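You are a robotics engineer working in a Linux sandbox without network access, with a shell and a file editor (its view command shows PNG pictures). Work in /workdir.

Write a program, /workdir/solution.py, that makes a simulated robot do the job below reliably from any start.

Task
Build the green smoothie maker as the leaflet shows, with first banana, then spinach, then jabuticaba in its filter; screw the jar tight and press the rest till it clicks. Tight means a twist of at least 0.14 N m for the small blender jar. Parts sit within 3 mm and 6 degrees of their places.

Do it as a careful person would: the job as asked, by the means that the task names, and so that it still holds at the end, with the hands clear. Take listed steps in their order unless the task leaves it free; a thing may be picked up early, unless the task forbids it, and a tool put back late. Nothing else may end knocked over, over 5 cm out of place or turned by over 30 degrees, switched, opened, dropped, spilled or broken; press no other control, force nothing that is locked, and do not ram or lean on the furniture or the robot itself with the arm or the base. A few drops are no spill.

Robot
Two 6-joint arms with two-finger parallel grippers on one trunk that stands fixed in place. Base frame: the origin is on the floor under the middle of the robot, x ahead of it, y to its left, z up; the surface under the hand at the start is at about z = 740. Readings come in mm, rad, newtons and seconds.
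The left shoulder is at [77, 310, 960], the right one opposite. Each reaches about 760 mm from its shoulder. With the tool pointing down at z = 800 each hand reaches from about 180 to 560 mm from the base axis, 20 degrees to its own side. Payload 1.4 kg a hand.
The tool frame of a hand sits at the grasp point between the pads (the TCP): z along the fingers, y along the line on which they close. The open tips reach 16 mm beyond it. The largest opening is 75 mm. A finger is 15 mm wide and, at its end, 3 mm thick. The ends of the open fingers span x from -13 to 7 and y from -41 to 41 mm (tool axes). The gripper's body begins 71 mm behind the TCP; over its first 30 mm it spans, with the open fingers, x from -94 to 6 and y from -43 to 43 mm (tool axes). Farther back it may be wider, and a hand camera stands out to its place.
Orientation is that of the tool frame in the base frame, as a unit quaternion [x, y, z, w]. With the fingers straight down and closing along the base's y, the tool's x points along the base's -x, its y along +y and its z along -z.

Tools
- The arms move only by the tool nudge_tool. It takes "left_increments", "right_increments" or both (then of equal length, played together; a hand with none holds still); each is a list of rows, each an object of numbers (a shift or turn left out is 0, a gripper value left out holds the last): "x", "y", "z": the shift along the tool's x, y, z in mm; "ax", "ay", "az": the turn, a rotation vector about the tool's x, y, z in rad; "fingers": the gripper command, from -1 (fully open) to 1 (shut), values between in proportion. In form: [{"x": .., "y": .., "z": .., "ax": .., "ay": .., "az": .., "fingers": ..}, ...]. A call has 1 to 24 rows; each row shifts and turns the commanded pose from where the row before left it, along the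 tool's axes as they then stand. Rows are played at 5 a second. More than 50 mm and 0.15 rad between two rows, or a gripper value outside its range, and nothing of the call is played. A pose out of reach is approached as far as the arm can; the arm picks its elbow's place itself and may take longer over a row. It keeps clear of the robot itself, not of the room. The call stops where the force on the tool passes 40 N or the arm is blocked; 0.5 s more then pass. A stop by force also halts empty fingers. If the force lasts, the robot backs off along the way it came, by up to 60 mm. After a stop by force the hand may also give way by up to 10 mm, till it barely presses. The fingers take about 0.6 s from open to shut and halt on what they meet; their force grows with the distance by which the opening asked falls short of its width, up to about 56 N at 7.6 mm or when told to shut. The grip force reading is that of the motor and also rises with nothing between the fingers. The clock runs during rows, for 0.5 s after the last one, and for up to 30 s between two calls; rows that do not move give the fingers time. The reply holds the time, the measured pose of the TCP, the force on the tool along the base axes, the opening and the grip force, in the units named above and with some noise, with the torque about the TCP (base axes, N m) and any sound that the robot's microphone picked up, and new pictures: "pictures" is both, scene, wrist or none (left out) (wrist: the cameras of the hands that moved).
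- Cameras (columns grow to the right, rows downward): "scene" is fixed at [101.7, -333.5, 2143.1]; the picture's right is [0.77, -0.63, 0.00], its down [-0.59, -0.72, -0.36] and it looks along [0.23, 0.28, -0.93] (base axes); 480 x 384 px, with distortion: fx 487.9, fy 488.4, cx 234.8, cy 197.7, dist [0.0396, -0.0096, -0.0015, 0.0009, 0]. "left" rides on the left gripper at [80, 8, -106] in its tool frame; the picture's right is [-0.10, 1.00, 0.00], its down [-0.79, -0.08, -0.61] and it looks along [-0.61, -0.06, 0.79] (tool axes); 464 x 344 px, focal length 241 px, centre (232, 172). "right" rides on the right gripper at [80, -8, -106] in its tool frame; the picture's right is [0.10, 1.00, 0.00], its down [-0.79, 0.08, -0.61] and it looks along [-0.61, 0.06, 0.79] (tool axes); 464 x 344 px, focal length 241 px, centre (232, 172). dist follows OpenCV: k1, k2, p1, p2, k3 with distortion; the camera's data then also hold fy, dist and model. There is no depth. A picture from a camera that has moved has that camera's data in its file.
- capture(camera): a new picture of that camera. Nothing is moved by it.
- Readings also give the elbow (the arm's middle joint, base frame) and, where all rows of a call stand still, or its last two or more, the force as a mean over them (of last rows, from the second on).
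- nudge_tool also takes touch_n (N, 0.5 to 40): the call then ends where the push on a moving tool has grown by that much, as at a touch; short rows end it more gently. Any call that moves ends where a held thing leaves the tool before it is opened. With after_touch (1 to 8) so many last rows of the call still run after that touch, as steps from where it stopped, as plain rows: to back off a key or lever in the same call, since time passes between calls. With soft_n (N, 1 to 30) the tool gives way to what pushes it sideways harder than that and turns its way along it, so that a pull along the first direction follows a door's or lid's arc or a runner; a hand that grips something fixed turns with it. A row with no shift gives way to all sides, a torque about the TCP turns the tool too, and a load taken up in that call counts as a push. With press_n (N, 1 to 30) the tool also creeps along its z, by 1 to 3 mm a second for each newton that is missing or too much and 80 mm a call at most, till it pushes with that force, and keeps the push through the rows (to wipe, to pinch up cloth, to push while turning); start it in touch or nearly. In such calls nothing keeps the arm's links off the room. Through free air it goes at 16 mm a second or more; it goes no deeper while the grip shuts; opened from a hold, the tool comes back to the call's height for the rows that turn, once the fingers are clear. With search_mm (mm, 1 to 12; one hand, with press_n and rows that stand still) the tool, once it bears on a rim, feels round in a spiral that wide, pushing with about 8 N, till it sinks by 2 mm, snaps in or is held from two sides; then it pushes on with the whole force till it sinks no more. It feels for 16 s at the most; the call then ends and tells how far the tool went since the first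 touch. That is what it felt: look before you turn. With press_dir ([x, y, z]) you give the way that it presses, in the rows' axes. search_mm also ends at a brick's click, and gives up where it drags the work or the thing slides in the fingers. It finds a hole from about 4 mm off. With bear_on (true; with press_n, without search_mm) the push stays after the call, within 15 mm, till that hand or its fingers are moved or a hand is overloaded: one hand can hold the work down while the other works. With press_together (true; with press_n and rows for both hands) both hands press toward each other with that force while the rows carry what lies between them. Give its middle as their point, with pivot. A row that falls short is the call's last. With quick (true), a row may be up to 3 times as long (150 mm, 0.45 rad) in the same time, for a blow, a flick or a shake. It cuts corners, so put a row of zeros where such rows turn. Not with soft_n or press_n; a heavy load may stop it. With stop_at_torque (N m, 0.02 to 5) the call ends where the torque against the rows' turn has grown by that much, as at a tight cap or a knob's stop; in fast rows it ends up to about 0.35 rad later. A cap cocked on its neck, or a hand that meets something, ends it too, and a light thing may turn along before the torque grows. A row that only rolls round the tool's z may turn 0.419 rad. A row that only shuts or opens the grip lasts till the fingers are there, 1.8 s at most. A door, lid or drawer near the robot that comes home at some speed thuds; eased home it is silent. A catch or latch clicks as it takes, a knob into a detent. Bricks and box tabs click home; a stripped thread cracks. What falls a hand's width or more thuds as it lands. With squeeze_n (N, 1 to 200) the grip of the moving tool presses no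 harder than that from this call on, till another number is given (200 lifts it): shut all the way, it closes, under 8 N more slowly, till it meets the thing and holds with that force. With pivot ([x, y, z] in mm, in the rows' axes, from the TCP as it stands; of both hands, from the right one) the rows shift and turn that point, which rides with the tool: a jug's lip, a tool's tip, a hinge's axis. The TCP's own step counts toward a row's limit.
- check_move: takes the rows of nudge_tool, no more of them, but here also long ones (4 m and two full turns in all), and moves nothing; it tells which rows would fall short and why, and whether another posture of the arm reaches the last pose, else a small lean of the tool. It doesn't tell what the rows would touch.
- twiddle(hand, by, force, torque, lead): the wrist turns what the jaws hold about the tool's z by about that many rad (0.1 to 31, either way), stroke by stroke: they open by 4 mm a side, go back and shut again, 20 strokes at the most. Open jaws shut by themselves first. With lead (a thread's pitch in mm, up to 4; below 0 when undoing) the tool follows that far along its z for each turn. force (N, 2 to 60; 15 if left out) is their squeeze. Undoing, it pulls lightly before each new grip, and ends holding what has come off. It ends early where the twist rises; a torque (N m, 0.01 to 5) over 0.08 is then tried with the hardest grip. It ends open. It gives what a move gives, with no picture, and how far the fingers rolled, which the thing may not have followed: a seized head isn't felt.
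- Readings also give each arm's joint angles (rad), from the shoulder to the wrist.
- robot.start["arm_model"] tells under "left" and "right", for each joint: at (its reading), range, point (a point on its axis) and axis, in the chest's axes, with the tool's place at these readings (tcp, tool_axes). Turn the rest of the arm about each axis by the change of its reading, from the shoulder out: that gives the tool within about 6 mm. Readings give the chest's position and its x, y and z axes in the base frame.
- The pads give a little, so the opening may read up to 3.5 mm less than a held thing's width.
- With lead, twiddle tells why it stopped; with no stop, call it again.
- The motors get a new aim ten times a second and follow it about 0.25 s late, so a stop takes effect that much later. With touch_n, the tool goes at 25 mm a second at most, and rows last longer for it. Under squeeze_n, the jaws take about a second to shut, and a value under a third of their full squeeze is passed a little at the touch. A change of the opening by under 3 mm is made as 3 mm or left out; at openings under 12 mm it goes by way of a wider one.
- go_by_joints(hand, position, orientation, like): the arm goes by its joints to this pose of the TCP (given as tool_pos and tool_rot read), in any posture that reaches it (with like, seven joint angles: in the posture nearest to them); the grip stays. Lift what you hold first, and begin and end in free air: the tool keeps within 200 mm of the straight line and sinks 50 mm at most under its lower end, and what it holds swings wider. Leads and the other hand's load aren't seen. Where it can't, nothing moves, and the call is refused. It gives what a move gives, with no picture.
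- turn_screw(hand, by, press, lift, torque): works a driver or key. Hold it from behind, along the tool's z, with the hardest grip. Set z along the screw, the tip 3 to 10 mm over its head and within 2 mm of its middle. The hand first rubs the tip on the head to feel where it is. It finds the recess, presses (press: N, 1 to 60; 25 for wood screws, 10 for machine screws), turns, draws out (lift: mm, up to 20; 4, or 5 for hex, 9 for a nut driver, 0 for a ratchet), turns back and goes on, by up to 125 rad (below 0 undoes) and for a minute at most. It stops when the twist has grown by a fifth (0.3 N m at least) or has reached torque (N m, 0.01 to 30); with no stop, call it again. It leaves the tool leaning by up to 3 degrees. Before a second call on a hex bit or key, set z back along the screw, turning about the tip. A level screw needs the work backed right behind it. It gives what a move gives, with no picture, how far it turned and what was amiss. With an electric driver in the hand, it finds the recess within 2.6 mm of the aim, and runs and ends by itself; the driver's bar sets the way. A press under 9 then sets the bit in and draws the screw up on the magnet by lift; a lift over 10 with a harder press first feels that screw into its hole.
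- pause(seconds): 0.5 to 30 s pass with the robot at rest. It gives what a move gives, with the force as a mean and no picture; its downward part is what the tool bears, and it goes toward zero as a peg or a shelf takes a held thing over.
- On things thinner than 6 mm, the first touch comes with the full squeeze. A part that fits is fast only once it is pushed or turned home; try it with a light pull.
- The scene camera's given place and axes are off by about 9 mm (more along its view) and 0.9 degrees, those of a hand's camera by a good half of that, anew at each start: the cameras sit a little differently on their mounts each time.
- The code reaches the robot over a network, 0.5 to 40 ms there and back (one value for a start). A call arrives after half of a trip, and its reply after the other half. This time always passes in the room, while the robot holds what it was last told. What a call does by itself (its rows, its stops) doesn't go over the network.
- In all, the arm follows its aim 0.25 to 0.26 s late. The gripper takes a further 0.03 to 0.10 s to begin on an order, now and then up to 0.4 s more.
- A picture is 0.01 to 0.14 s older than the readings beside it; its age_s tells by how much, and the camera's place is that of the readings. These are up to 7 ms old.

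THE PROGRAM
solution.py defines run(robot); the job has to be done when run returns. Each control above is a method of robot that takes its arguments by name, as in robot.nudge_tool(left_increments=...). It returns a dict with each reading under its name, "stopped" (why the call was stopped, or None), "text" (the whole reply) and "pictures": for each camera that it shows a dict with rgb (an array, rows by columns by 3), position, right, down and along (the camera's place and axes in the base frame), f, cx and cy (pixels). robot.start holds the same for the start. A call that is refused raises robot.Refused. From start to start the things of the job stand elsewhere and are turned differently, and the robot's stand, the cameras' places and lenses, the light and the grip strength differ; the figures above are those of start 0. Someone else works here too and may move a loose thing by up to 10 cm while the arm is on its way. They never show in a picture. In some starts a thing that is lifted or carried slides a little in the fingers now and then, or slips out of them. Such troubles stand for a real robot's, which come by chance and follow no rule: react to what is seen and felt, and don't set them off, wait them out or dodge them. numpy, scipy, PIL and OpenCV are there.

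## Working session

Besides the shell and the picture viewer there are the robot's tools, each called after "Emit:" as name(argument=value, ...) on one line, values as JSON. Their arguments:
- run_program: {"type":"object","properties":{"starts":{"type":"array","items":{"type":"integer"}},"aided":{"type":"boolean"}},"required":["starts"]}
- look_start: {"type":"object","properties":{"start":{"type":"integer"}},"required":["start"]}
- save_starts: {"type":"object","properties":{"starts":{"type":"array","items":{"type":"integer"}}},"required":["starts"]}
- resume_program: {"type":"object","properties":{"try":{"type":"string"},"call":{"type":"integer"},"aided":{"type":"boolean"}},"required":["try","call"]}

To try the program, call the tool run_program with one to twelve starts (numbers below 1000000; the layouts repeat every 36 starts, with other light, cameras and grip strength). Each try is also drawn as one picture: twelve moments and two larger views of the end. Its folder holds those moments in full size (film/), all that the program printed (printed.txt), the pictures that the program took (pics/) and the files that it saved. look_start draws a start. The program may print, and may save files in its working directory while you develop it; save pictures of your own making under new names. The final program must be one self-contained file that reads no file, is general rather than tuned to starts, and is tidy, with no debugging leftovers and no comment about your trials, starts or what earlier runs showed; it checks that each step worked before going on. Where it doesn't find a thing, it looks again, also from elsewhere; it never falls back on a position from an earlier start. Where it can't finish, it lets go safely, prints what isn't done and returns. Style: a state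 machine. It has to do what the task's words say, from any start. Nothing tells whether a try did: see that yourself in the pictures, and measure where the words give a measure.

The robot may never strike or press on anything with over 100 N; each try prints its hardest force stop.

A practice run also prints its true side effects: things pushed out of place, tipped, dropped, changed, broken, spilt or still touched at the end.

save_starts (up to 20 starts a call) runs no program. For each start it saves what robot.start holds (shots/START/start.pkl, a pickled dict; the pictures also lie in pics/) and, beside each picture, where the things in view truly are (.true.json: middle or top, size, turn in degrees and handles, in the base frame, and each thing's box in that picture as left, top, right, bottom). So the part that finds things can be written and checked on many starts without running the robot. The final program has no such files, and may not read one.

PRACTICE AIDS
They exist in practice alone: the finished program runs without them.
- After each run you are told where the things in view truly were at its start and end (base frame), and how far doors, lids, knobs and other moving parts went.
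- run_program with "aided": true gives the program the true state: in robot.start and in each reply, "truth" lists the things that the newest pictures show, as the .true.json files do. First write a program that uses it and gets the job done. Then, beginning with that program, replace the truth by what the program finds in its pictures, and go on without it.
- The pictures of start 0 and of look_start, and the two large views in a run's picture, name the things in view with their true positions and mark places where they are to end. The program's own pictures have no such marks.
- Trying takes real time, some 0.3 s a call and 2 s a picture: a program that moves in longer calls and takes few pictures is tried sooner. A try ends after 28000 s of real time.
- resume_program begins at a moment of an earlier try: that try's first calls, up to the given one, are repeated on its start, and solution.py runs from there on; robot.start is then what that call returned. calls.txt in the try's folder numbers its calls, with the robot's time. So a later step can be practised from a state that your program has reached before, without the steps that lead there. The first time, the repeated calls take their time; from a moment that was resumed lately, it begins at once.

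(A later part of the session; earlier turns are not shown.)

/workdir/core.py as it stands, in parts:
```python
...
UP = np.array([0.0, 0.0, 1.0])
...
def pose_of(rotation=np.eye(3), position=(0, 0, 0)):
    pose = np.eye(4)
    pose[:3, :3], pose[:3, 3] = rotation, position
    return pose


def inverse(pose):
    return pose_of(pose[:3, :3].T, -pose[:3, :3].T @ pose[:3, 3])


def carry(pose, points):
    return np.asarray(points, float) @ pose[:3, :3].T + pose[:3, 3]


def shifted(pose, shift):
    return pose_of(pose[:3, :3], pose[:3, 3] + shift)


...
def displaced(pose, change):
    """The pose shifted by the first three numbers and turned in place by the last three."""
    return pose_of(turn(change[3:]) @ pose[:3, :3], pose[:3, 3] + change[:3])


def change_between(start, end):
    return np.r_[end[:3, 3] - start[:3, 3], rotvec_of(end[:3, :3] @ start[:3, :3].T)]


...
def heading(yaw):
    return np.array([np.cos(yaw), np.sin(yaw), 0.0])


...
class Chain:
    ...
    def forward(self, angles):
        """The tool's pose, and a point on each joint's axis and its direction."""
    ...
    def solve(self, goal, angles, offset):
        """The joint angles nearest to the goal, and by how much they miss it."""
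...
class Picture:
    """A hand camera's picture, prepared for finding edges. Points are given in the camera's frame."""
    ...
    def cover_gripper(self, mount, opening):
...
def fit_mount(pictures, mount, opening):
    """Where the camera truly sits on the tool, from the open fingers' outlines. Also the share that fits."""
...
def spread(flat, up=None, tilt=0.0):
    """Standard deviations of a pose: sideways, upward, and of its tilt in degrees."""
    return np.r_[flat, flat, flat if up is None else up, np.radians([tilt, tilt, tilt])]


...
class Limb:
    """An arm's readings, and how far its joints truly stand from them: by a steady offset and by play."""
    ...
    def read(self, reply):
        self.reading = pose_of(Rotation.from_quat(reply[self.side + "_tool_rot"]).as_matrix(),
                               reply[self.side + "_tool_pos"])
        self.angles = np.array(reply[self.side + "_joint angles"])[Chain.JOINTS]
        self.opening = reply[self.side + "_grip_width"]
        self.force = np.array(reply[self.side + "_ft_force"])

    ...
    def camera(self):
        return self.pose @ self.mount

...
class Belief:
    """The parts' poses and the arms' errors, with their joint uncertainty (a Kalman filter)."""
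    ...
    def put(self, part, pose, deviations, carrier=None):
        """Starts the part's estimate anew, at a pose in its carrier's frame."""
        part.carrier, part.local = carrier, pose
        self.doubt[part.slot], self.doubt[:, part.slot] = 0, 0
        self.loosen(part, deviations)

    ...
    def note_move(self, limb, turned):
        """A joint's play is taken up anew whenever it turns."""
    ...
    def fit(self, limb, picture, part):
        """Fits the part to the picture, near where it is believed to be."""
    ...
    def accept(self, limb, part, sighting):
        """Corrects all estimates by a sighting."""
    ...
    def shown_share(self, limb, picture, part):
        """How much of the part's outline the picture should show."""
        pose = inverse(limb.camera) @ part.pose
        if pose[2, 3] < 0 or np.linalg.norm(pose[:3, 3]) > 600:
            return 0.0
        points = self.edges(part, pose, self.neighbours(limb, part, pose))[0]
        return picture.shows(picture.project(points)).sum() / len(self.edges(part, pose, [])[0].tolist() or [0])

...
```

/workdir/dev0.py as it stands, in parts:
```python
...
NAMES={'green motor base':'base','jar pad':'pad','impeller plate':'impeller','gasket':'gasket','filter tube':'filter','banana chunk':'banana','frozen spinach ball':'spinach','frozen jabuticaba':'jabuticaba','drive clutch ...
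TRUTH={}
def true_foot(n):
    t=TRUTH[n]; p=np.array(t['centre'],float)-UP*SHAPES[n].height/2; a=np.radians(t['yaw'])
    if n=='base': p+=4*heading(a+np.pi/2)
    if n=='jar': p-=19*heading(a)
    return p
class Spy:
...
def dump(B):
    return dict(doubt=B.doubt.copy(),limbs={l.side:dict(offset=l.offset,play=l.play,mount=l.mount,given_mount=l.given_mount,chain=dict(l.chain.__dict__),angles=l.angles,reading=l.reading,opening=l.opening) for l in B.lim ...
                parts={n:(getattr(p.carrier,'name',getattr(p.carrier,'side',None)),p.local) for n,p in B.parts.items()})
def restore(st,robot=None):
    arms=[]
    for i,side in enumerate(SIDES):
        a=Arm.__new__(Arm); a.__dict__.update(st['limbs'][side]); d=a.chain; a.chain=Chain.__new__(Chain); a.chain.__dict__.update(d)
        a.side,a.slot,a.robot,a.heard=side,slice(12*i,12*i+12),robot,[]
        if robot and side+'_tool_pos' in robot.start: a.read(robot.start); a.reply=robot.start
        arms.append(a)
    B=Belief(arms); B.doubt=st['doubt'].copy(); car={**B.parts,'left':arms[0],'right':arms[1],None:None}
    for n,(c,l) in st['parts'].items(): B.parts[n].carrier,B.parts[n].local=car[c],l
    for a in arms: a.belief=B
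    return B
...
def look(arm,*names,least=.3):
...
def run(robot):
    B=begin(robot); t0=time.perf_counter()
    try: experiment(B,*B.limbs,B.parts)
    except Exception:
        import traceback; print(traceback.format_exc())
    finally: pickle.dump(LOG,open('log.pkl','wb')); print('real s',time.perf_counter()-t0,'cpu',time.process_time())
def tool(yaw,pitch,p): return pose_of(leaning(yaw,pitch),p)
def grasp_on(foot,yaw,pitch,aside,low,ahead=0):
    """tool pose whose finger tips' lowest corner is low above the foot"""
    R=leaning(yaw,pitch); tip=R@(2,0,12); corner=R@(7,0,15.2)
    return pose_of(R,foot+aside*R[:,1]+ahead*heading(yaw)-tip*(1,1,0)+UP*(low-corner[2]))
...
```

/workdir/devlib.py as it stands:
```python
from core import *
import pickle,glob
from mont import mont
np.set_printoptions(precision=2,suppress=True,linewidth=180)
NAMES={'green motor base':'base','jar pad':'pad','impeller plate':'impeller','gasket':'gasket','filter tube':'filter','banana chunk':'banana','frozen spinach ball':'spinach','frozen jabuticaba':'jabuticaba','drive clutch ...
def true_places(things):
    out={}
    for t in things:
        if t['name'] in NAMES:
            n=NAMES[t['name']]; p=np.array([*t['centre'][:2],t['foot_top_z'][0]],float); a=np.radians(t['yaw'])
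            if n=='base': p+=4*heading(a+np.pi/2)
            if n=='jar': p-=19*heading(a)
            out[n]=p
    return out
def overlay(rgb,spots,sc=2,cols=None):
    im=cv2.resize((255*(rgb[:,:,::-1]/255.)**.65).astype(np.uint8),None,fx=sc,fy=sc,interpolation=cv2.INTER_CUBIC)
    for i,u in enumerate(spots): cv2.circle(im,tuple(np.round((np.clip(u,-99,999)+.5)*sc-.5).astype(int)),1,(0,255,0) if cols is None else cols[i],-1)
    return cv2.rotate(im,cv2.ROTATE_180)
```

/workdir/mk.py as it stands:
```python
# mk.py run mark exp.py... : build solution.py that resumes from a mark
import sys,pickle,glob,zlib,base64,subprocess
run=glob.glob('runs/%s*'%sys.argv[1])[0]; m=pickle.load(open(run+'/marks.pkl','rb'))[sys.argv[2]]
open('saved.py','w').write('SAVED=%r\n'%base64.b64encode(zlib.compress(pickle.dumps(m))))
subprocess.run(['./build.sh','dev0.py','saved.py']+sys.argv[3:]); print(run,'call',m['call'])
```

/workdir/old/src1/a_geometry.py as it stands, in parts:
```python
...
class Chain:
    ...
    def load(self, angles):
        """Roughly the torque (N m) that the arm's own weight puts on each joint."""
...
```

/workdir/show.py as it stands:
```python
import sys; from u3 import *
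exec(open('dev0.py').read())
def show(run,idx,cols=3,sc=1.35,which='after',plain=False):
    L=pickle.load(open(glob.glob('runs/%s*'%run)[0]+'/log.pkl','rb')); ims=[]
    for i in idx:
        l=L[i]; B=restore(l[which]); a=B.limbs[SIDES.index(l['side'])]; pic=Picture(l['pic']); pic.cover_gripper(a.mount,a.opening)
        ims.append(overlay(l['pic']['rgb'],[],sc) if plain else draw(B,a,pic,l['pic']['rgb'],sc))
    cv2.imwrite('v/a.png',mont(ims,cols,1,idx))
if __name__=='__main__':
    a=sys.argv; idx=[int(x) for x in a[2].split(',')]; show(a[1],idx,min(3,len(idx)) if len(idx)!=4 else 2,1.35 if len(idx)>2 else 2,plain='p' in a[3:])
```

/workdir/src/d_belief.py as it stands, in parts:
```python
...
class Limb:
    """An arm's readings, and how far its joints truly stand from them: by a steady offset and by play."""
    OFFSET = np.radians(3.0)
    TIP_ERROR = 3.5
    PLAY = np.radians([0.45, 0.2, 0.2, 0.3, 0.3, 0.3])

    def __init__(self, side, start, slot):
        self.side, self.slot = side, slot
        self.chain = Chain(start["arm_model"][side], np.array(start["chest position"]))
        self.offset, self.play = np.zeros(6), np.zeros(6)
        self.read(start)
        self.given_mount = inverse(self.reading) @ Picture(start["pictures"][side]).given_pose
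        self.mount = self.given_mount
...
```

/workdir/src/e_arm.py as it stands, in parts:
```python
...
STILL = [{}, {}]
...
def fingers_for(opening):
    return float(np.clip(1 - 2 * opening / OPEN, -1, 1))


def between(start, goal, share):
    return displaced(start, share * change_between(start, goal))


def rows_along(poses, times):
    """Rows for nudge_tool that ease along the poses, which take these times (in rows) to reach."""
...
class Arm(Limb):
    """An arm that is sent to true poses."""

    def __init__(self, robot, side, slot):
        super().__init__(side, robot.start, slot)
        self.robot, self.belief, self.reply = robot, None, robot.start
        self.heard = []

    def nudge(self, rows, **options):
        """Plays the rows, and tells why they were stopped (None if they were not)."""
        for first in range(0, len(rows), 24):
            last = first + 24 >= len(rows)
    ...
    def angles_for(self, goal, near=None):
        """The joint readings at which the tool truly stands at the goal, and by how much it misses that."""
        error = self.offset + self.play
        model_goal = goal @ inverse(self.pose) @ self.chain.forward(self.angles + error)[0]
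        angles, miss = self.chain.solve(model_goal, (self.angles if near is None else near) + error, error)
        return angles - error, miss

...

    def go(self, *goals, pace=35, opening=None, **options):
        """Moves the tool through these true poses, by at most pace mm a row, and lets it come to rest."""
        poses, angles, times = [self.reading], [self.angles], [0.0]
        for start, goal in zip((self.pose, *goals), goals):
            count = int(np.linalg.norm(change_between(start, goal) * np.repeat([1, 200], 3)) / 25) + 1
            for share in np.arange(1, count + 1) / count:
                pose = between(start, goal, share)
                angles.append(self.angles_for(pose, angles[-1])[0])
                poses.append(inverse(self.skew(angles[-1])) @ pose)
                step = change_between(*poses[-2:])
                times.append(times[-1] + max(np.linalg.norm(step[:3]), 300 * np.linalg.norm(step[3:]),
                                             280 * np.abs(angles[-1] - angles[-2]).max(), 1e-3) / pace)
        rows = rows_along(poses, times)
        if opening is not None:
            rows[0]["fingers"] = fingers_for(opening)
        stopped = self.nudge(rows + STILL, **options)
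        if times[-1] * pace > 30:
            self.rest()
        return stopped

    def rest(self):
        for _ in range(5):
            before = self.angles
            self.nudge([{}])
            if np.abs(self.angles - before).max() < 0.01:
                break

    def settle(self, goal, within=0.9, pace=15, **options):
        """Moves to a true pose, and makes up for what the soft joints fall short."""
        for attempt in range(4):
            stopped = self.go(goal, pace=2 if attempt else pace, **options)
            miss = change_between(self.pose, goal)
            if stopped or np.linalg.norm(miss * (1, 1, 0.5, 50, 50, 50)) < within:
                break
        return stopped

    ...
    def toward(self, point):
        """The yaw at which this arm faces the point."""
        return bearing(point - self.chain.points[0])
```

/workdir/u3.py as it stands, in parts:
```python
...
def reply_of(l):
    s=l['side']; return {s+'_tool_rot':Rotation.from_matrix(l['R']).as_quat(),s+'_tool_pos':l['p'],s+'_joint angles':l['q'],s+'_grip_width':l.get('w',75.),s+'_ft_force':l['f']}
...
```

```bash
cd /workdir; cat > u10.py <<'E'
from u3 import *
st=pickle.load(open('runs/010_start0/start.pkl','rb')); L=pickle.load(open('runs/010_start0/log.pkl','rb'))
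a=Limb('left',st,slice(0,12)); prev=None
for l in L[3:]:
    a.read(reply_of(l)); cmd=pose_of(l['cR'],l['cp']); qc,m=a.chain.solve(cmd@inverse(a.reading)@a.chain.forward(a.angles)[0],a.angles,0)
    if prev is not None: print('dcmd',(cmd[:3,3]-pc).round(0),'dqc',((qc-prev)*1000).round(0),'lag',((qc-a.angles)*1000).round(0),'err',(l['p']-l['cp']).round(1),'f',l['f'].round(0))
    prev=qc; pc=cmd[:3,3]
E
python3 u10.py | sed 's/\. / /g; s/\.\]/]/g' | head -38
```

```text
dcmd [4 7 0] dqc [-19   0  -2   3 -12 -16] lag [-4  8 -8  4 -6 -3] err [-1.3 -0.2  1.5] f [-1  0  0]
dcmd [1 2 0] dqc [-4  1 -0 -0 -3 -4] lag [-4  9 -8  4 -6 -3] err [-1.5 -0.3  1.7] f [-0  0  0]
dcmd [1 2 0] dqc [-6  0 -2  1 -2 -4] lag [ -5   9 -10   5  -7  -4] err [-1.8 -0.5  1.4] f [-1  0 -1]
dcmd [-1 -2  0] dqc [ 5  0  1 -1  4  3] lag [-1  9 -9  4 -5 -1] err [-1.1  0.7  1.6] f [0 0 0]
dcmd [-1 -2  0] dqc [ 5 -1  1  0  3  7] lag [ 1  8 -8  4 -2  5] err [-0.4  1.3  1.5] f [ 0  0 -0]
dcmd [-1 -2  0] dqc [ 4  0  0 -1  1  2] lag [ 3  9 -8  4 -1  7] err [0  2.1 1.7] f [-0  0  0]
dcmd [-1 -2  0] dqc [ 5 -2  2 -2  2  4] lag [ 1  7 -5  2  1  6] err [-0.4  1   1.4] f [-1  0  0]
dcmd [-1 -2  0] dqc [ 4  1 -1  0  3  3] lag [ 2  8 -6  2  4  6] err [-0.5  1.1  1.6] f [ 0  1 -0]
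dcmd [-1 -2  0] dqc [ 5 -0 -1  1  2  4] lag [ 3  8 -7  3  4  7] err [-0.4  1.3  1.4] f [-0  1  0]
dcmd [-2 -4  0] dqc [12 -0 -0  0 10 11] lag [ 1  7 -7  3  3  5] err [-0.7  0.7  1.3] f [-2  2  0]
dcmd [2 4 0] dqc [-12  -0   2  -2  -7  -8] lag [-4  7 -5  1 -3  0] err [-1.4 -0.8  1.6] f [-0 -1  1]
dcmd [2 3 0] dqc [-10   1  -1   2  -9  -9] lag [-3  8 -7  3 -8 -2] err [-0.9  0.2  1.5] f [0 0 0]
dcmd [ 7 -4  0] dqc [  1  29 -41  13   0  -1] lag [ -2  11 -13  12  -7  -2] err [-0.4  0.3  2.1] f [-1  1 -0]
dcmd [ 2 -1  0] dqc [  0   8 -14   6   3   1] lag [ -2  11 -15  14  -4  -1] err [-0.7  0.1  1.8] f [-2 -0 -0]
dcmd [ 2 -1  0] dqc [  0   7 -10   4   1   1] lag [ -1  10 -10  12  -4  -0] err [0.1 0.2 2.3] f [-0  1 -0]
dcmd [-2  1  0] dqc [-0 -7 11 -5 -2  0] lag [-1  2  0  6 -5 -0] err [ 1.4 -0.5  1.9] f [ 0 -0 -0]
dcmd [-2  1  0] dqc [ 0 -9 13 -6  0  0] lag [-2 -4 -0  2 -5  0] err [ 0.1 -0.1 -1.9] f [ 2 -0  1]
dcmd [-2  1  0] dqc [-0 -6  8 -1 -2 -1] lag [-1 -5 -5  5 -7 -1] err [-0.3  0.7 -3.4] f [ 2 -0 -0]
dcmd [-2  1  0] dqc [-0 -8 12 -5  1  1] lag [-2 -6 -1  0 -6  1] err [-0.5  0.5 -3 ] f [ 1 -1 -1]
dcmd [-2  1  0] dqc [ 0 -7 10 -4  1 -0] lag [-1 -6 -3 -0 -5  0] err [-1   0.9 -3.7] f [ 1 -1 -0]
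dcmd [-2  1  0] dqc [-0 -7 10 -2 -0  0] lag [-1 -4 -4  2 -6  1] err [-0.9  0.8 -3.1] f [ 2 -1 -0]
dcmd [-4  2  0] dqc [  0 -18  29 -11  -0  -1] lag [-2 -7  0 -2 -6 -0] err [-0.7  0.3 -3.4] f [ 2 -2  1]
dcmd [ 4 -2  0] dqc [ -1  19 -30  11  -0  -0] lag [ -2  10 -13   7  -6   1] err [-1.6  1.1  0.9] f [-2  1 -0]
dcmd [ 3 -2  0] dqc [ -1  13 -19   5  -0  -2] lag [-2  7 -9 12 -7 -1] err [ 0.3 -0.3  1.7] f [-2  2 -0]
dcmd [0 0 8] dqc [  2  -9 -18  29   3   2] lag [ -0  -1 -12  11  -4   1] err [-0.8  1.1 -3.7] f [ 1 -0 -1]
dcmd [0 0 2] dqc [-0 -2 -6  8 -0 -0] lag [ -1  -3 -12  12  -4   1] err [-0.6  0.8 -4.1] f [-1 -0 -1]
dcmd [0 0 2] dqc [-0 -4 -3  6  0 -0] lag [-1 -4 -9 10 -4  1] err [-0.7  0.6 -4.3] f [ 1 -1 -1]
dcmd [ 0  0 -2] dqc [-0  3  3 -6 -1 -0] lag [-1 -1 -7  5 -5  0] err [-0.7  0.5 -2.3] f [ 1 -1 -0]
dcmd [ 0  0 -2] dqc [-0  3  5 -7 -0 -0] lag [-1  0 -1 -2 -5  0] err [-0.6  0.4 -0.4] f [ 1 -0  1]
dcmd [ 0  0 -2] dqc [ 1  2  4 -6  0  1] lag [-1  3 -4  1 -5  1] err [-0.5  0.7  0 ] f [ 1  0 -0]
dcmd [ 0  0 -2] dqc [ 0  3  5 -8 -0  0] lag [-1  6 -6  3 -5  2] err [-0.6  1   0.7] f [ 1  1 -1]
dcmd [ 0  0 -2] dqc [ -0   1   6 -10   1  -2] lag [-1  7 -0 -2 -4 -0] err [0  0.4 2.9] f [ 0 -0 -0]
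dcmd [ 0  0 -2] dqc [ 0  3  4 -7 -0  1] lag [-1  8  1 -2 -5  0] err [0.4 0.3 3.9] f [ 1 -0  0]
dcmd [ 0  0 -5] dqc [ -0   7  10 -18  -0  -0] lag [-1  8 -3  1 -5 -0] err [0.1 0.3 3.1] f [-3  2 -0]
dcmd [0 0 5] dqc [ -1  -8 -10  18  -1   1] lag [ -1   2 -10  10  -6   1] err [-0.6  0.6 -1.4] f [-1  0 -1]
dcmd [0 0 4] dqc [ 1 -4 -9 13  1 -0] lag [ -1  -2 -11  11  -4   1] err [-0.8  0.9 -3.7] f [-1  0 -1]
```

```bash
cd /workdir; cat > u11.py <<'E'
from u3 import *
d='runs/010_start0'; st=pickle.load(open(d+'/start.pkl','rb')); L=pickle.load(open(d+'/log.pkl','rb')); tp=true_places(st['truth'])
lb=Limb('left',st,slice(0,12)); B=Belief([lb]); lb.mount,q=fit_mount([Picture(l['pic']) for l in L[:3]],lb.given_mount,75)
for n,o in tp.items(): B.put(B.parts[n],pose_of(position=o),spread(.5,.3,.2))
first=None
for l in L:
    a=lb.angles; lb.read(reply_of(l)); dq=lb.angles-a
    if not l['tag']: continue
    pic=Picture(l['pic']); pic.cover_gripper(lb.mount,75)
    if first is None:
        B.note_move(lb,dq)
        for n in ['pad','gasket','base','collar','lid','filter','cap','jar']:
            p=B.parts[n]
            if B.shown_share(lb,pic,p)>.4:
                s=B.fit(lb,pic,p)
                if s.share>.3: B.accept(lb,p,s)
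        if l['tag']=='b': first=True; B.doubt[6:12,6:12]+=np.eye(6)*.006**2
        continue
    out=[]; u=heading(-.52); F=np.array([u,[-u[1],u[0],0],UP])
    for n,z in (('base',100),('filter',70)):
        p=B.parts[n]; s=B.fit(lb,pic,p); pose=displaced(inverse(lb.camera)@p.pose,s.change)
        out+=[(F@(carry(lb.camera@pose,z*UP)-carry(p.pose,z*UP))).round(1)]
    print('dq',(dq*1000).round().astype(int),*out)
E
python3 u11.py
```

```text
dq [-4  0  0  0 -3 -4] [ 0.4  0.4 -0.4] [-0.4 -0.4  0.4]
dq [-5  0  0  0 -2 -3] [-0.1  0.5 -0.6] [-2.7 -1.6  0.3]
dq [2 0 0 0 2 0] [-0.2 -0.1 -0.3] [-1.5 -4.   1.4]
dq [3 0 0 0 0 1] [ 0.1 -1.6 -0.5] [-2.  -7.2  1.3]
dq [2 0 0 0 0 0] [ 0.1 -2.4 -0.4] [-3.7 -5.7  1.2]
dq [7 0 0 0 0 4] [ 0.4 -2.2 -0.8] [-0.3 -0.9 -0.8]
dq [3 0 0 0 1 3] [ 0.1 -2.2 -0.3] [-1.2 -5.9  1.4]
dq [4 0 0 0 2 4] [ 0.1 -2.  -0.5] [-2.3 -3.8 -0.5]
dq [14  0  0  0 11 12] [ 0.2 -2.5 -0.7] [-2.3 -3.5 -0.8]
dq [-7  0  0  0 -2 -3] [ 0.4  0.3 -0.5] [-0.6 -0.1 -0.5]
dq [-11   0   0   0  -4  -7] [ 0.2 -0.2 -0.4] [-1.4 -2.4 -0.6]
dq [  0  25 -35   3   0   0] [ 0.3 -0.  -0.8] [-0.7 -2.7  0.6]
dq [  0   8 -12   4   0   0] [-0.2 -0.6 -0.7] [-2.  -0.7  0.5]
dq [ -1   9 -14   7   0   0] [-0.1 -0.3 -0.8] [-2.9 -2.2  0.6]
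dq [0 0 0 0 0 0] [-0.2 -0.1 -0.7] [-0.4 -3.3  1.1]
dq [ 1 -2 14 -2  0  0] [ 0.2 -0.6 -0.3] [-1.4 -0.5  0.6]
dq [-1 -5 12 -4  0  0] [ 0.   0.2 -0.2] [-0.9  0.5  0.6]
dq [ 0 -7  9  0  0  0] [ 0.2 -0.3 -0.1] [-0.9 -4.3  1.4]
dq [ 0 -7 12 -3  0  0] [ 0.1 -0.2 -0.4] [-1.9 -3.5  1. ]
dq [ 0 -9 11 -4  0  0] [ 0.5 -0.2 -0.2] [-1.  -1.6  0.2]
dq [  1 -15  24  -7   0   0] [ 0.5 -0.5 -0.2] [-1.9 -1.3  0.3]
dq [ -1   1 -16   2   0  -2] [-0.1 -0.3 -0.8] [-0.7 -0.2 -1. ]
dq [  0  16 -24   0   0   0] [ 0.3 -0.5 -0.9] [-2.6 -1.7 -0.4]
dq [  0   0 -14  30   0   0] [ 0.2 -0.2 -0.1] [-2.  -2.9  1. ]
dq [ 0  0 -7  7  0  0] [ 0.1 -0.3 -0. ] [-2.1 -3.2  0.9]
dq [ 0 -3 -5  9  0  0] [ 0.  -0.6 -0.4] [-0.6 -6.5  2. ]
dq [ 0  0  0 -2  0  0] [ 0.2 -0.7 -0.3] [-1.1 -5.1  1.7]
dq [0 1 0 0 0 0] [ 0.  -0.7 -0.6] [-0.7 -6.2  2.2]
dq [ 0  0  7 -9  0  0] [ 0.1 -0.4 -0.7] [ 0.2 -7.1  1.3]
dq [ 0  0  7 -9  0  0] [ 0.4 -0.2 -0.4] [ 0.2 -6.1  1.5]
dq [ 0  0  0 -5  0  0] [ 0.  -0.4 -0.7] [-2.3 -2.3  0.2]
dq [ 0  2  3 -7  0  0] [-0.  -0.3 -0.9] [-2.8 -1.5 -0.3]
dq [  0   7  14 -21   0   0] [ 0.1 -0.5 -0.8] [-2.8 -1.2 -0.1]
dq [ 0 -2 -2  9  0  0] [ 0.3 -0.6 -0.6] [-3.1 -2.3 -0.4]
dq [ 0  0 -8 12  0  0] [-0.  -0.5 -0.3] [-0.6 -6.1  1.6]
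```

```bash
cd /workdir; python3 - <<'E'
s=open('src/e_arm.py').read()
i=s.index("    def go(self"); j=s.index("    def rest(")
s=s[:i]+'''    def go(self, *goals, pace=35, opening=None, **options):
        """Moves the tool through these true poses, by at most pace mm a row, and lets it come to rest."""
        angles, lag = self.angles, self.lag
        commands = [angles + lag]
        for start, goal in zip((self.pose, *goals), goals):
            count = int(np.linalg.norm(change_between(start, goal) * np.repeat([1, 200], 3)) / 25) + 1
            for share in np.arange(1, count + 1) / count:
                ahead = self.angles_for(between(start, goal, share), angles)[0]
                lag = np.clip(lag + 4 * (ahead - angles), -self.STICTION, self.STICTION)
                commands += [angles + lag, ahead + lag]
                angles = ahead
        stopped = self.follow(commands, pace, opening, **options)
        if np.abs(commands[-1] - commands[0]).max() > 0.12 and pace > 6:
            self.rest()
        self.lag = np.zeros(6) if stopped else np.clip(commands[-1] - self.angles, -self.STICTION, self.STICTION)
        return stopped

    def follow(self, commands, pace, opening=None, **options):
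        """Leads the motors' aim along these joint angles."""
        poses = [self.chain.forward(angles)[0] for angles in commands]
        steps = np.array([change_between(*pair) for pair in zip(poses, poses[1:])])
        lengths = np.c_[np.linalg.norm(steps[:, :3], axis=1), 300 * np.linalg.norm(steps[:, 3:], axis=1),
                        280 * np.abs(np.diff(commands, axis=0))]
        rows = rows_along(poses, np.r_[0, np.cumsum(lengths.max(1) + 1e-3)] / pace)
        if opening is not None:
            rows[0]["fingers"] = fingers_for(opening)
        return self.nudge(rows + STILL, **options)

'''+s[j:]
s=s.replace('''    """An arm that is sent to true poses."""
''','''    """An arm that is sent to true poses."""
    STICTION = np.array([0.003, 0.0055, 0.0045, 0.0045, 0.0035, 0.0035])   # rad by which a joint trails its aim
''').replace("        self.heard = []\n","        self.lag = np.zeros(6)\n")
s=s.replace("pace=2 if attempt else pace","pace=3 if attempt else pace")
open('src/e_arm.py','w').write(s)
s=open('src/d_belief.py').read()
s=s.replace("[0.45, 0.2, 0.2, 0.3, 0.3, 0.3]","[0.25, 0.15, 0.2, 0.25, 0.3, 0.3]")
open('src/d_belief.py','w').write(s)
s=open('dev0.py').read()
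s=s.replace("a.side,a.slot,a.robot,a.heard=side,slice(12*i,12*i+12),robot,[]","a.side,a.slot,a.robot,a.lag=side,slice(12*i,12*i+12),robot,np.zeros(6)")
s=s.replace("TRUTH={}\n","TRUTH={}\nimport builtins\nOUT=[]\ndef print(*a,**k):\n    OUT.append(' '.join(str(x) for x in a).replace('  ',' ').replace('[ ','['))\n")
s=s.replace("print('real s',time.perf_counter()-t0,'cpu',time.process_time())","print('real s %.0f cpu %.0f'%(time.perf_counter()-t0,time.process_time())); open('log.txt','w').write('\\n'.join(OUT)+'\\n')")
open('dev0.py','w').write(s)
s=open('show.py').read().replace("exec(open('dev0.py').read())","exec(open('dev0.py').read()); print=builtins.print")
open('show.py','w').write(s)
E
cat > x2.py <<'E'
def experiment(B,L,R,P):
    D=[]
    for a,p,pitch in ((L,(430,60,0),35),(R,(420,-60,0),55)):
        g=grasp_on(np.array(p)+UP*740,a.toward(np.array(p)),pitch,0,0)
        a.go(shifted(g,UP*90),opening=0); look(a)
        for d in ((0,0,30),(0,0,22),(2,0,22),(2,2,22),(0,2,20),(0,0,22),(0,0,6)):
            for k in range(2): a.go(shifted(g,d),pace=3 if k else 8); print(d,change_between(a.pose,shifted(g,d))[:3],a.lag*1000)
        cmd=a.reading.copy()
        for d in [(0,0,0)]+[(0,0,-6)]*5+[(0,6,0),(0,-12,0),(0,6,0),(5,0,0),(-10,0,0),(5,0,0),(0,0,15),(0,0,20)]:
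            v=np.array(d)@cmd[:3,:3]/3; a.nudge([dict(x=v[0],y=v[1],z=v[2])]*3+[{}]*3); cmd=shifted(cmd,d)
            D.append(dict(side=a.side,cmd=cmd,q=a.angles,reading=a.reading,f=a.reply[a.side+'_mean force'],tq=a.reply[a.side+'_wrist_torque'],stopped=a.reply['stopped']))
            print(d,a.reading[:3,3]-cmd[:3,3],a.force)
        a.go(shifted(g,UP*120+[-80,150 if a is L else -150,100]))
    pickle.dump(D,open('stiff.pkl','wb'))
E
python3 mk.py 011 surveyed x2.py
```

```text
runs/011_start0 call 8
```

Emit:
resume_program(try="011_start0", call=8, aided=true)

```text
start 0: the program ran to its end; ended at 131 s after 65 calls; force stops 5, the hardest at 42 N; side effects: none; picture: runs/014_start0/film.png
truly, at the start (base frame, mm): green motor base middle [550.0, 0.0, 793.0], turned -57.0 degrees; jar pad middle [435.0, 355.0, 758.0], turned -92.0 degrees; impeller plate middle [326.0, 335.0, 759.0], turned -92.0 degrees; gasket middle [430.0, 221.0, 757.0], turned -92.0 degrees; filter tube middle [471.0, -379.0, 817.0], turned -85.0 degrees; banana chunk middle [331.0, -221.0, 768.0], turned -85.0 degrees; frozen spinach ball middle [339.0, -306.0, 764.0], turned -85.0 degrees; frozen jabuticaba middle [346.0, -390.0, 763.0], turned -85.0 degrees; drive clutch middle [314.0, 200.0, 756.0], turned -92.0 degrees; jar collar middle [543.0, 351.0, 769.0], turned -92.0 degrees; small blender jar middle [539.0, -247.0, 823.0], turned -85.0 degrees; black jar lid middle [537.0, 216.0, 761.0], turned -92.0 degrees; filler cap middle [566.0, -371.0, 762.0], turned -85.0 degrees; beige fruit board middle [443.0, -296.0, 746.0], turned -85.0 degrees; grey draining board middle [432.0, 286.0, 747.0], turned -92.0 degrees
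truly, at the end (base frame, mm): green motor base middle [506.0, -32.0, 793.0], turned -71.0 degrees; jar pad middle [435.0, 355.0, 758.0], turned -92.0 degrees; impeller plate middle [326.0, 335.0, 759.0], turned -92.0 degrees; gasket middle [430.0, 221.0, 757.0], turned -92.0 degrees; filter tube middle [471.0, -379.0, 817.0], turned -85.0 degrees; banana chunk middle [331.0, -221.0, 768.0], turned -85.0 degrees; frozen spinach ball middle [339.0, -306.0, 764.0], turned -85.0 degrees; frozen jabuticaba middle [346.0, -390.0, 763.0], turned -85.0 degrees; drive clutch middle [314.0, 200.0, 756.0], turned -92.0 degrees; jar collar middle [543.0, 351.0, 769.0], turned -92.0 degrees; small blender jar middle [539.0, -247.0, 823.0], turned -85.0 degrees; black jar lid middle [537.0, 216.0, 761.0], turned -92.0 degrees; filler cap middle [566.0, -371.0, 762.0], turned -85.0 degrees; beige fruit board middle [443.0, -296.0, 746.0], turned -85.0 degrees; grey draining board middle [432.0, 286.0, 747.0], turned -92.0 degrees
```

```bash
cd /workdir; cat runs/014_start0/log.txt | cut -c1-200; cat > u12.py <<'E'
from show import *
np.set_printoptions(precision=2)
D=pickle.load(open('runs/014_start0/stiff.pkl','rb')); B=restore(pickle.load(open('runs/011_start0/marks.pkl','rb'))['surveyed']['state'])
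for a in B.limbs:
    E=[];T=[]
    for d in D:
        if d['side']!=a.side: continue
        T0,P,A=a.chain.forward(d['q']); qc,_=a.chain.solve(d['cmd']@inverse(d['reading'])@T0,d['q'],0)
        E.append(qc-d['q']); T.append(-(np.cross(A,T0[:3,3]-P)@d['f']/1000+A@d['tq']))
    E=np.array(E);T=np.array(T)
    for j in range(6):
        c=np.polyfit(E[:,j],T[:,j],1); print(a.side,j,c,'res',np.std(T[:,j]-np.polyval(c,E[:,j])).round(3),'range',np.ptp(E[:,j]).round(3))
E
python3 u12.py
```

```text
look0 #11 l jar 0.23 filt 0.32 cap 0.35
(0, 0, 30) [0.3 0.1 2.5] [-0.8 -1.8 3.7 -2.1 -3.5 3.5]
(0, 0, 30) [1.2 -2.2 3.7] [0.2 -5.5 -0.2 4.5 1.7 3.5]
(0, 0, 22) [0.4 0.4 -0.1] [3.  5.5 -0.5 -2.  2.  1.7]
(0, 0, 22) [0.2 0.4 -0.1] [-0.8 4.4 -2.2 1.6 0.8 -3.5]
(2, 0, 22) [0.1 -0.1 0.4] [-1.7 5.4 -4.5 2.6 -2.8 -3.5]
(2, 0, 22) [-0.8 -0.1 -0.4] [-3.  0.3 0.2 -0.7 -3.5 -3.5]
(2, 2, 22) [0.3 0.4 1. ] [-2.8 -5.5 4.5 -4.5 -2.6 -0.6]
(2, 2, 22) [1.9 -2.3 1.6] [-1.1 -4.4 -2.5 4.4 0.2 2.4]
(0, 2, 20) [0.  0.2 -0. ] [3.  2.5 2.4 -0.8 3.5 2.1]
(0, 2, 20) [0.  0.3 -0.1] [1.9 4.3 -4.5 4.5 3.5 2.1]
(0, 0, 22) [-0.1 1.1 -0.4] [1.2 -0.1 -4.4 4.5 2.  3.5]
(0, 0, 22) [0.6 -0.8 0.7] [-1.3 -1.7 1.2 -0.5 -1.6 -1.2]
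(0, 0, 6) [0.6 0.2 -0.9] [2.8 5.5 0.4 -3.3 3.5 3.5]
(0, 0, 6) [-1.1 -0.3 0.7] [-2.4 2.6 -2.9 3. -2.4 -0.2]
(0, 0, 0) [0. 0.1 0. ] [-0.7 0.5 0.5]
(0, 0, -6) [0.5 0.6 1.4] [-0.5 0.2 1.2]
(0, 0, -6) [0.9 0. 4.5] [-1.  1.1 3.3]
(0, 0, -6) [0.8 0. 9.9] [-4.1 2.3 8.5]
(0, 0, -6) [0.8 0. 15. ] [-6.4 3.8 12.9]
(0, 0, -6) [0.8 0.1 20.4] [-9.2 6. 17.9]
(0, 6, 0) [1.4 -4.4 20.7] [-7.5 3.4 15.3]
(0, -12, 0) [-0.1 4.2 20.1] [-10.2  7.9 19. ]
(0, 6, 0) [0.9 0.1 20.4] [-7.  4.1 19. ]
(5, 0, 0) [-3.6 0.4 20.2] [-11.7  6.2 19.5]
(-10, 0, 0) [4.6 -1.2 20.7] [-6.1 5.9 17.2]
(5, 0, 0) [0.6 0.1 20.5] [-11.  5.7 18.5]
(0, 0, 15) [0.4 -0.1 7. ] [-2.2 2.3 5.2]
(0, 0, 20) [-1.5 1.4 -5.2] [-0.2 -0.4 -0.8]
look1 #45 r base 0.38 pad 0.24 coll 0.09 gask 0.13 lid 0.15
  #46 t70 r {} f [-0.4 -0.2 3.2] tq [-0.01, 0.11, 0.07] w 0.0 gf 0.0 p [404. -64.4 834.4] | stops so far: 1, the hardest at 40 N stopped in row 8 (right hand): the force on the tool passed its limit a
  #47 t70 r {} f [-0.9 -0.8 1.8] tq [0.02, 0.03, 0.06] w 0.0 gf 0.0 p [404.2 -64.5 834.2] | stops so far: 1, the hardest at 40 N
(0, 0, 30) [12. -12.8 -51.5] [0. 0. 0. 0. 0. 0.]
  #48 t73 r {} f [0.2 -0.2 -0.3] tq [0.03, -0.01, 0.01] w 0.0 gf 0.1 p [406. -64.4 832.6] | stops so far: 2, the hardest at 40 N stopped in row 12 (right hand): the force on the tool passed its limit 
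(0, 0, 30) [10.1 -13. -49.8] [0. 0. 0. 0. 0. 0.]
  #49 t76 r {} f [-12.3 -2.4 14.4] tq [-0.01, -0.12, 0.05] w 0.0 gf 0.1 p [430.6 -39.9 826.5] | stops so far: 2, the hardest at 40 N
  #50 t76 r {} f [-13.4 -2.7 15.6] tq [0.06, -0.1, 0.01] w 0.0 gf 0.0 p [430.6 -40. 826.5] | stops so far: 2, the hardest at 40 N
(0, 0, 22) [-13.5 -38.3 -51.4] [-3.  5.5 4.3 4.5 3.5 -3.5]
  #51 t82 r {} f [-19.9 -3.4 23.2] tq [0.14, -0.33, 0.05] w 0.0 gf 0.0 p [429.9 -42. 822.9] | stops so far: 2, the hardest at 40 N
  #52 t83 r {} f [-19.6 -3.4 24. ] tq [0.14, -0.26, 0.1] w 0.0 gf 0.0 p [429.7 -41.9 822.7] | stops so far: 2, the hardest at 40 N
(0, 0, 22) [-12.7 -36.3 -47.5] [-3.  5.5 4.4 4.5 3.5 -3.5]
  #53 t85 r {} f [-0.8 -0.9 2.2] tq [0.01, 0.01, 0.07] w 0.0 gf 0.1 p [431.9 -32. 838.9] | stops so far: 3, the hardest at 42 N stopped in row 9 (right hand): the force on the tool passed its limit at
  #54 t86 r {} f [-1.8 -0.5 2.9] tq [0.14, -0.01, 0.04] w 0.0 gf 0.0 p [429.3 -38.4 828.1] | stops so far: 3, the hardest at 42 N
  #55 t87 r {} f [-2.2 -1.9 2.3] tq [0.11, -0.03, 0.06] w 0.0 gf 0.0 p [429.3 -38.5 828. ] | stops so far: 3, the hardest at 42 N
(2, 0, 22) [-10.3 -39.7 -52.8] [0. 0. 0. 0. 0. 0.]
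  #56 t92 r {} f [-14.9 -4.  16.4] tq [0.06, -0.16, 0.03] w 0.0 gf 0.0 p [430. -40.9 824.5] | stops so far: 3, the hardest at 42 N
  #57 t94 r {} f [-17.4 -6.2 19.2] tq [0.12, -0.26, 0.01] w 0.0 gf 0.0 p [430.1 -41.3 824. ] | stops so far: 3, the hardest at 42 N
(2, 0, 22) [-11.2 -36.9 -48.8] [-3.  5.5 0.5 4.5 3.5 -3.5]
  #58 t97 r {} f [-23.1 -3.3 27.1] tq [0.22, -0.37, -0.01] w 0.0 gf 0.1 p [428.4 -44.2 816.6] | stops so far: 3, the hardest at 42 N
  #59 t98 r {} f [-22.7 -4.3 25.8] tq [0.18, -0.37, 0.04] w 0.0 gf 0.0 p [428.4 -44.1 816.6] | stops so far: 3, the hardest at 42 N
(2, 2, 22) [-9.6 -32. -41.4] [-3.  5.5 -4.5 4.5 3.5 -3.5]
  #60 t102 r {} f [-2.2 -1.1 2.8] tq [0.06, -0.06, 0.04] w 0.0 gf 0.0 p [429.3 -34. 833.6] | stops so far: 4, the hardest at 42 N stopped in row 18 (right hand): the force on the tool passed its limit
(2, 2, 22) [-10.1 -42.2 -58.4] [0. 0. 0. 0. 0. 0.]
  #61 t106 r {} f [-7.4 0.5 10.8] tq [0.01, 0.04, 0.0] w 0.0 gf 0.1 p [426.8 -48.6 802.8] | stops so far: 4, the hardest at 42 N
  #62 t106 r {} f [-7.5 1.5 11.3] tq [-0.01, 0.04, 0.0] w 0.0 gf 0.1 p [426.8 -48.6 802.8] | stops so far: 4, the hardest at 42 N
(0, 2, 20) [-10.2 -27.3 -29.5] [-3.  5.5 4.5 4.5 3.5 -3.5]
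  #63 t110 r {} f [-5.5 5.5 11.8] tq [0.07, -0.08, 0.02] w 0.0 gf 0.1 p [426.2 -50.5 800.5] | stops so far: 4, the hardest at 42 N
(0, 2, 20) [-9.7 -25.4 -27.2] [-3.  5.5 4.5 4.5 3.5 -3.5]
  #64 t113 r {} f [0.3 0. 0.9] tq [0.08, -0.05, 0.04] w 0.0 gf 0.0 p [426.4 -40.9 808.4] | stops so far: 5, the hardest at 42 N stopped in row 9 (right hand): the arm was blocked (hand on something ou
(0, 0, 22) [-9.6 -37.1 -33.1] [0. 0. 0. 0. 0. 0.]
  #65 t118 r {} f [0.7 0.1 -0.3] tq [-0.01, 0.03, 0.02] w 0.0 gf 0.0 p [410.5 -92.5 766. ] | stops so far: 5, the hardest at 42 N
  #66 t119 r {} f [0.3 0.3 1.2] tq [0.0, -0.01, -0.02] w 0.0 gf 0.0 p [410.5 -92.5 766.1] | stops so far: 5, the hardest at 42 N
(0, 0, 22) [4.4 15.7 9.3] [2.9 5.5 -4.5 -4.5 -3.5 3.5]
  #67 t121 r {} f [-0.7 -1.6 3.1] tq [-0.13, 0.2, 0.08] w 0.0 gf 0.0 p [413.6 -81.3 758.1] | stops so far: 5, the hardest at 42 N
(0, 0, 6) [1.7 4.3 1.5] [2.9 5.5 -4.5 -4.5 -3.5 3.5]
  #68 t123 r {} f [-1.4 -0.2 2.5] tq [-0.07, 0.03, 0.0] w 0.0 gf 0.1 p [413.7 -77.8 758.5] | stops so far: 5, the hardest at 42 N
(0, 0, 6) [1.6 0.8 1.1] [3.  5.5 -4.5 -4.5 2.3 3.5]
  #69 t125 r {} f [-1.6 -1.1 2.1] tq [-0.06, 0.0, -0.03] w 0.0 gf 0.1 p [413.8 -77.8 758.5] | stops so far: 5, the hardest at 42 N
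(0, 0, 0) [0.1 0. 0. ] [-1.6 -1.1 2.1]
  #70 t126 r {} f [-3.7 -3.6 13.8] tq [-1.15, 1.66, 0.06] w 0.0 gf 0.2 p [413.4 -77.4 758. ] | stops so far: 5, the hardest at 42 N
(0, 0, -6) [-0.3 0.4 5.5] [-3.7 -3.6 13.8]
  #71 t128 r {} f [-6.6 -3.9 24.4] tq [-1.9, 2.76, -0.08] w 0.0 gf 0.0 p [413.7 -77.5 756.6] | stops so far: 5, the hardest at 42 N
(0, 0, -6) [0.  0.3 10.1] [-6.6 -3.9 24.4]
  #72 t130 r {} f [-10.5 -5.9 32.6] tq [-2.44, 3.53, -0.04] w 0.0 gf 0.0 p [413.9 -77.8 756.1] | stops so far: 5, the hardest at 42 N
(0, 0, -6) [0.2 0. 15.6] [-10.5 -5.9 32.6]
  #73 t131 r {} f [-0.3 1.4 1.4] tq [-0.09, 0.1, -0.01] w 0.0 gf 0.4 p [413.1 -78.3 757.6] | stops so far: 6, the hardest at 42 N stopped in row 3 (right hand): the force on the tool passed its limit 
Traceback (most recent call last):
 File "solution.py", line 798, in run
  try: experiment(B,*B.limbs,B.parts)
     ~~~~~~~~~~^^^^^^^^^^^^^^^^^^^^
 File "solution.py", line 856, in experiment
  D.append(dict(side=a.side,cmd=cmd,q=a.angles,reading=a.reading,f=a.reply[a.side+'_mean force'],tq=a.reply[a.side+'_wrist_torque'],stopped=a.reply['stopped']))
                                   ~~~~~~~^^^^^^^^^^^^^^^^^^^^^^
KeyError: 'right_mean force'

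real s 102 cpu 1Traceback (most recent call last):
  File "/workdir/u12.py", line 3, in <module>
    D=pickle.load(open('runs/014_start0/stiff.pkl','rb')); B=restore(pickle.load(open('runs/011_start0/marks.pkl','rb'))['surveyed']['state'])
                  ~~~~^^^^^^^^^^^^^^^^^^^^^^^^^^^^^^^^^^
FileNotFoundError: [Errno 2] No such file or directory: 'runs/014_start0/stiff.pkl'
```

```bash
cd /workdir; ls; wc -l src/*.py dev0.py; cat build.sh mk.py
```

```text
V.pkl
V2.pkl
W.pkl
W2.pkl
__pycache__
ba.py
build.sh
cams.pkl
cams2.pkl
core.py
dev0.py
devlib.py
finger.pkl
lib0.py
mk.py
mont.py
old
pics
runs
saved.py
shots
show.py
solution.py
src
start0
u1.py
u10.py
u11.py
u12.py
u2.py
u3.py
u4.py
u5.py
u6.py
u7.py
u8.py
u9.py
up.py
v
x1.py
x2.py
  128 src/a_geometry.py
   83 src/b_shapes.py
  156 src/c_vision.py
  238 src/d_belief.py
  116 src/e_arm.py
  123 dev0.py
  844 total
#!/bin/bash
# build.sh [extra files...] -> solution.py (dev build when extras are given)
cd /workdir; cat src/[a-z]_*.py "$@" > solution.py; cat src/[a-z]_*.py > core.py; python3 -m py_compile solution.py
# mk.py run mark exp.py... : build solution.py that resumes from a mark
import sys,pickle,glob,zlib,base64,subprocess
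run=glob.glob('runs/%s*'%sys.argv[1])[0]; m=pickle.load(open(run+'/marks.pkl','rb'))[sys.argv[2]]
open('saved.py','w').write('SAVED=%r\n'%base64.b64encode(zlib.compress(pickle.dumps(m))))
subprocess.run(['./build.sh','dev0.py','saved.py']+sys.argv[3:]); print(run,'call',m['call'])
```

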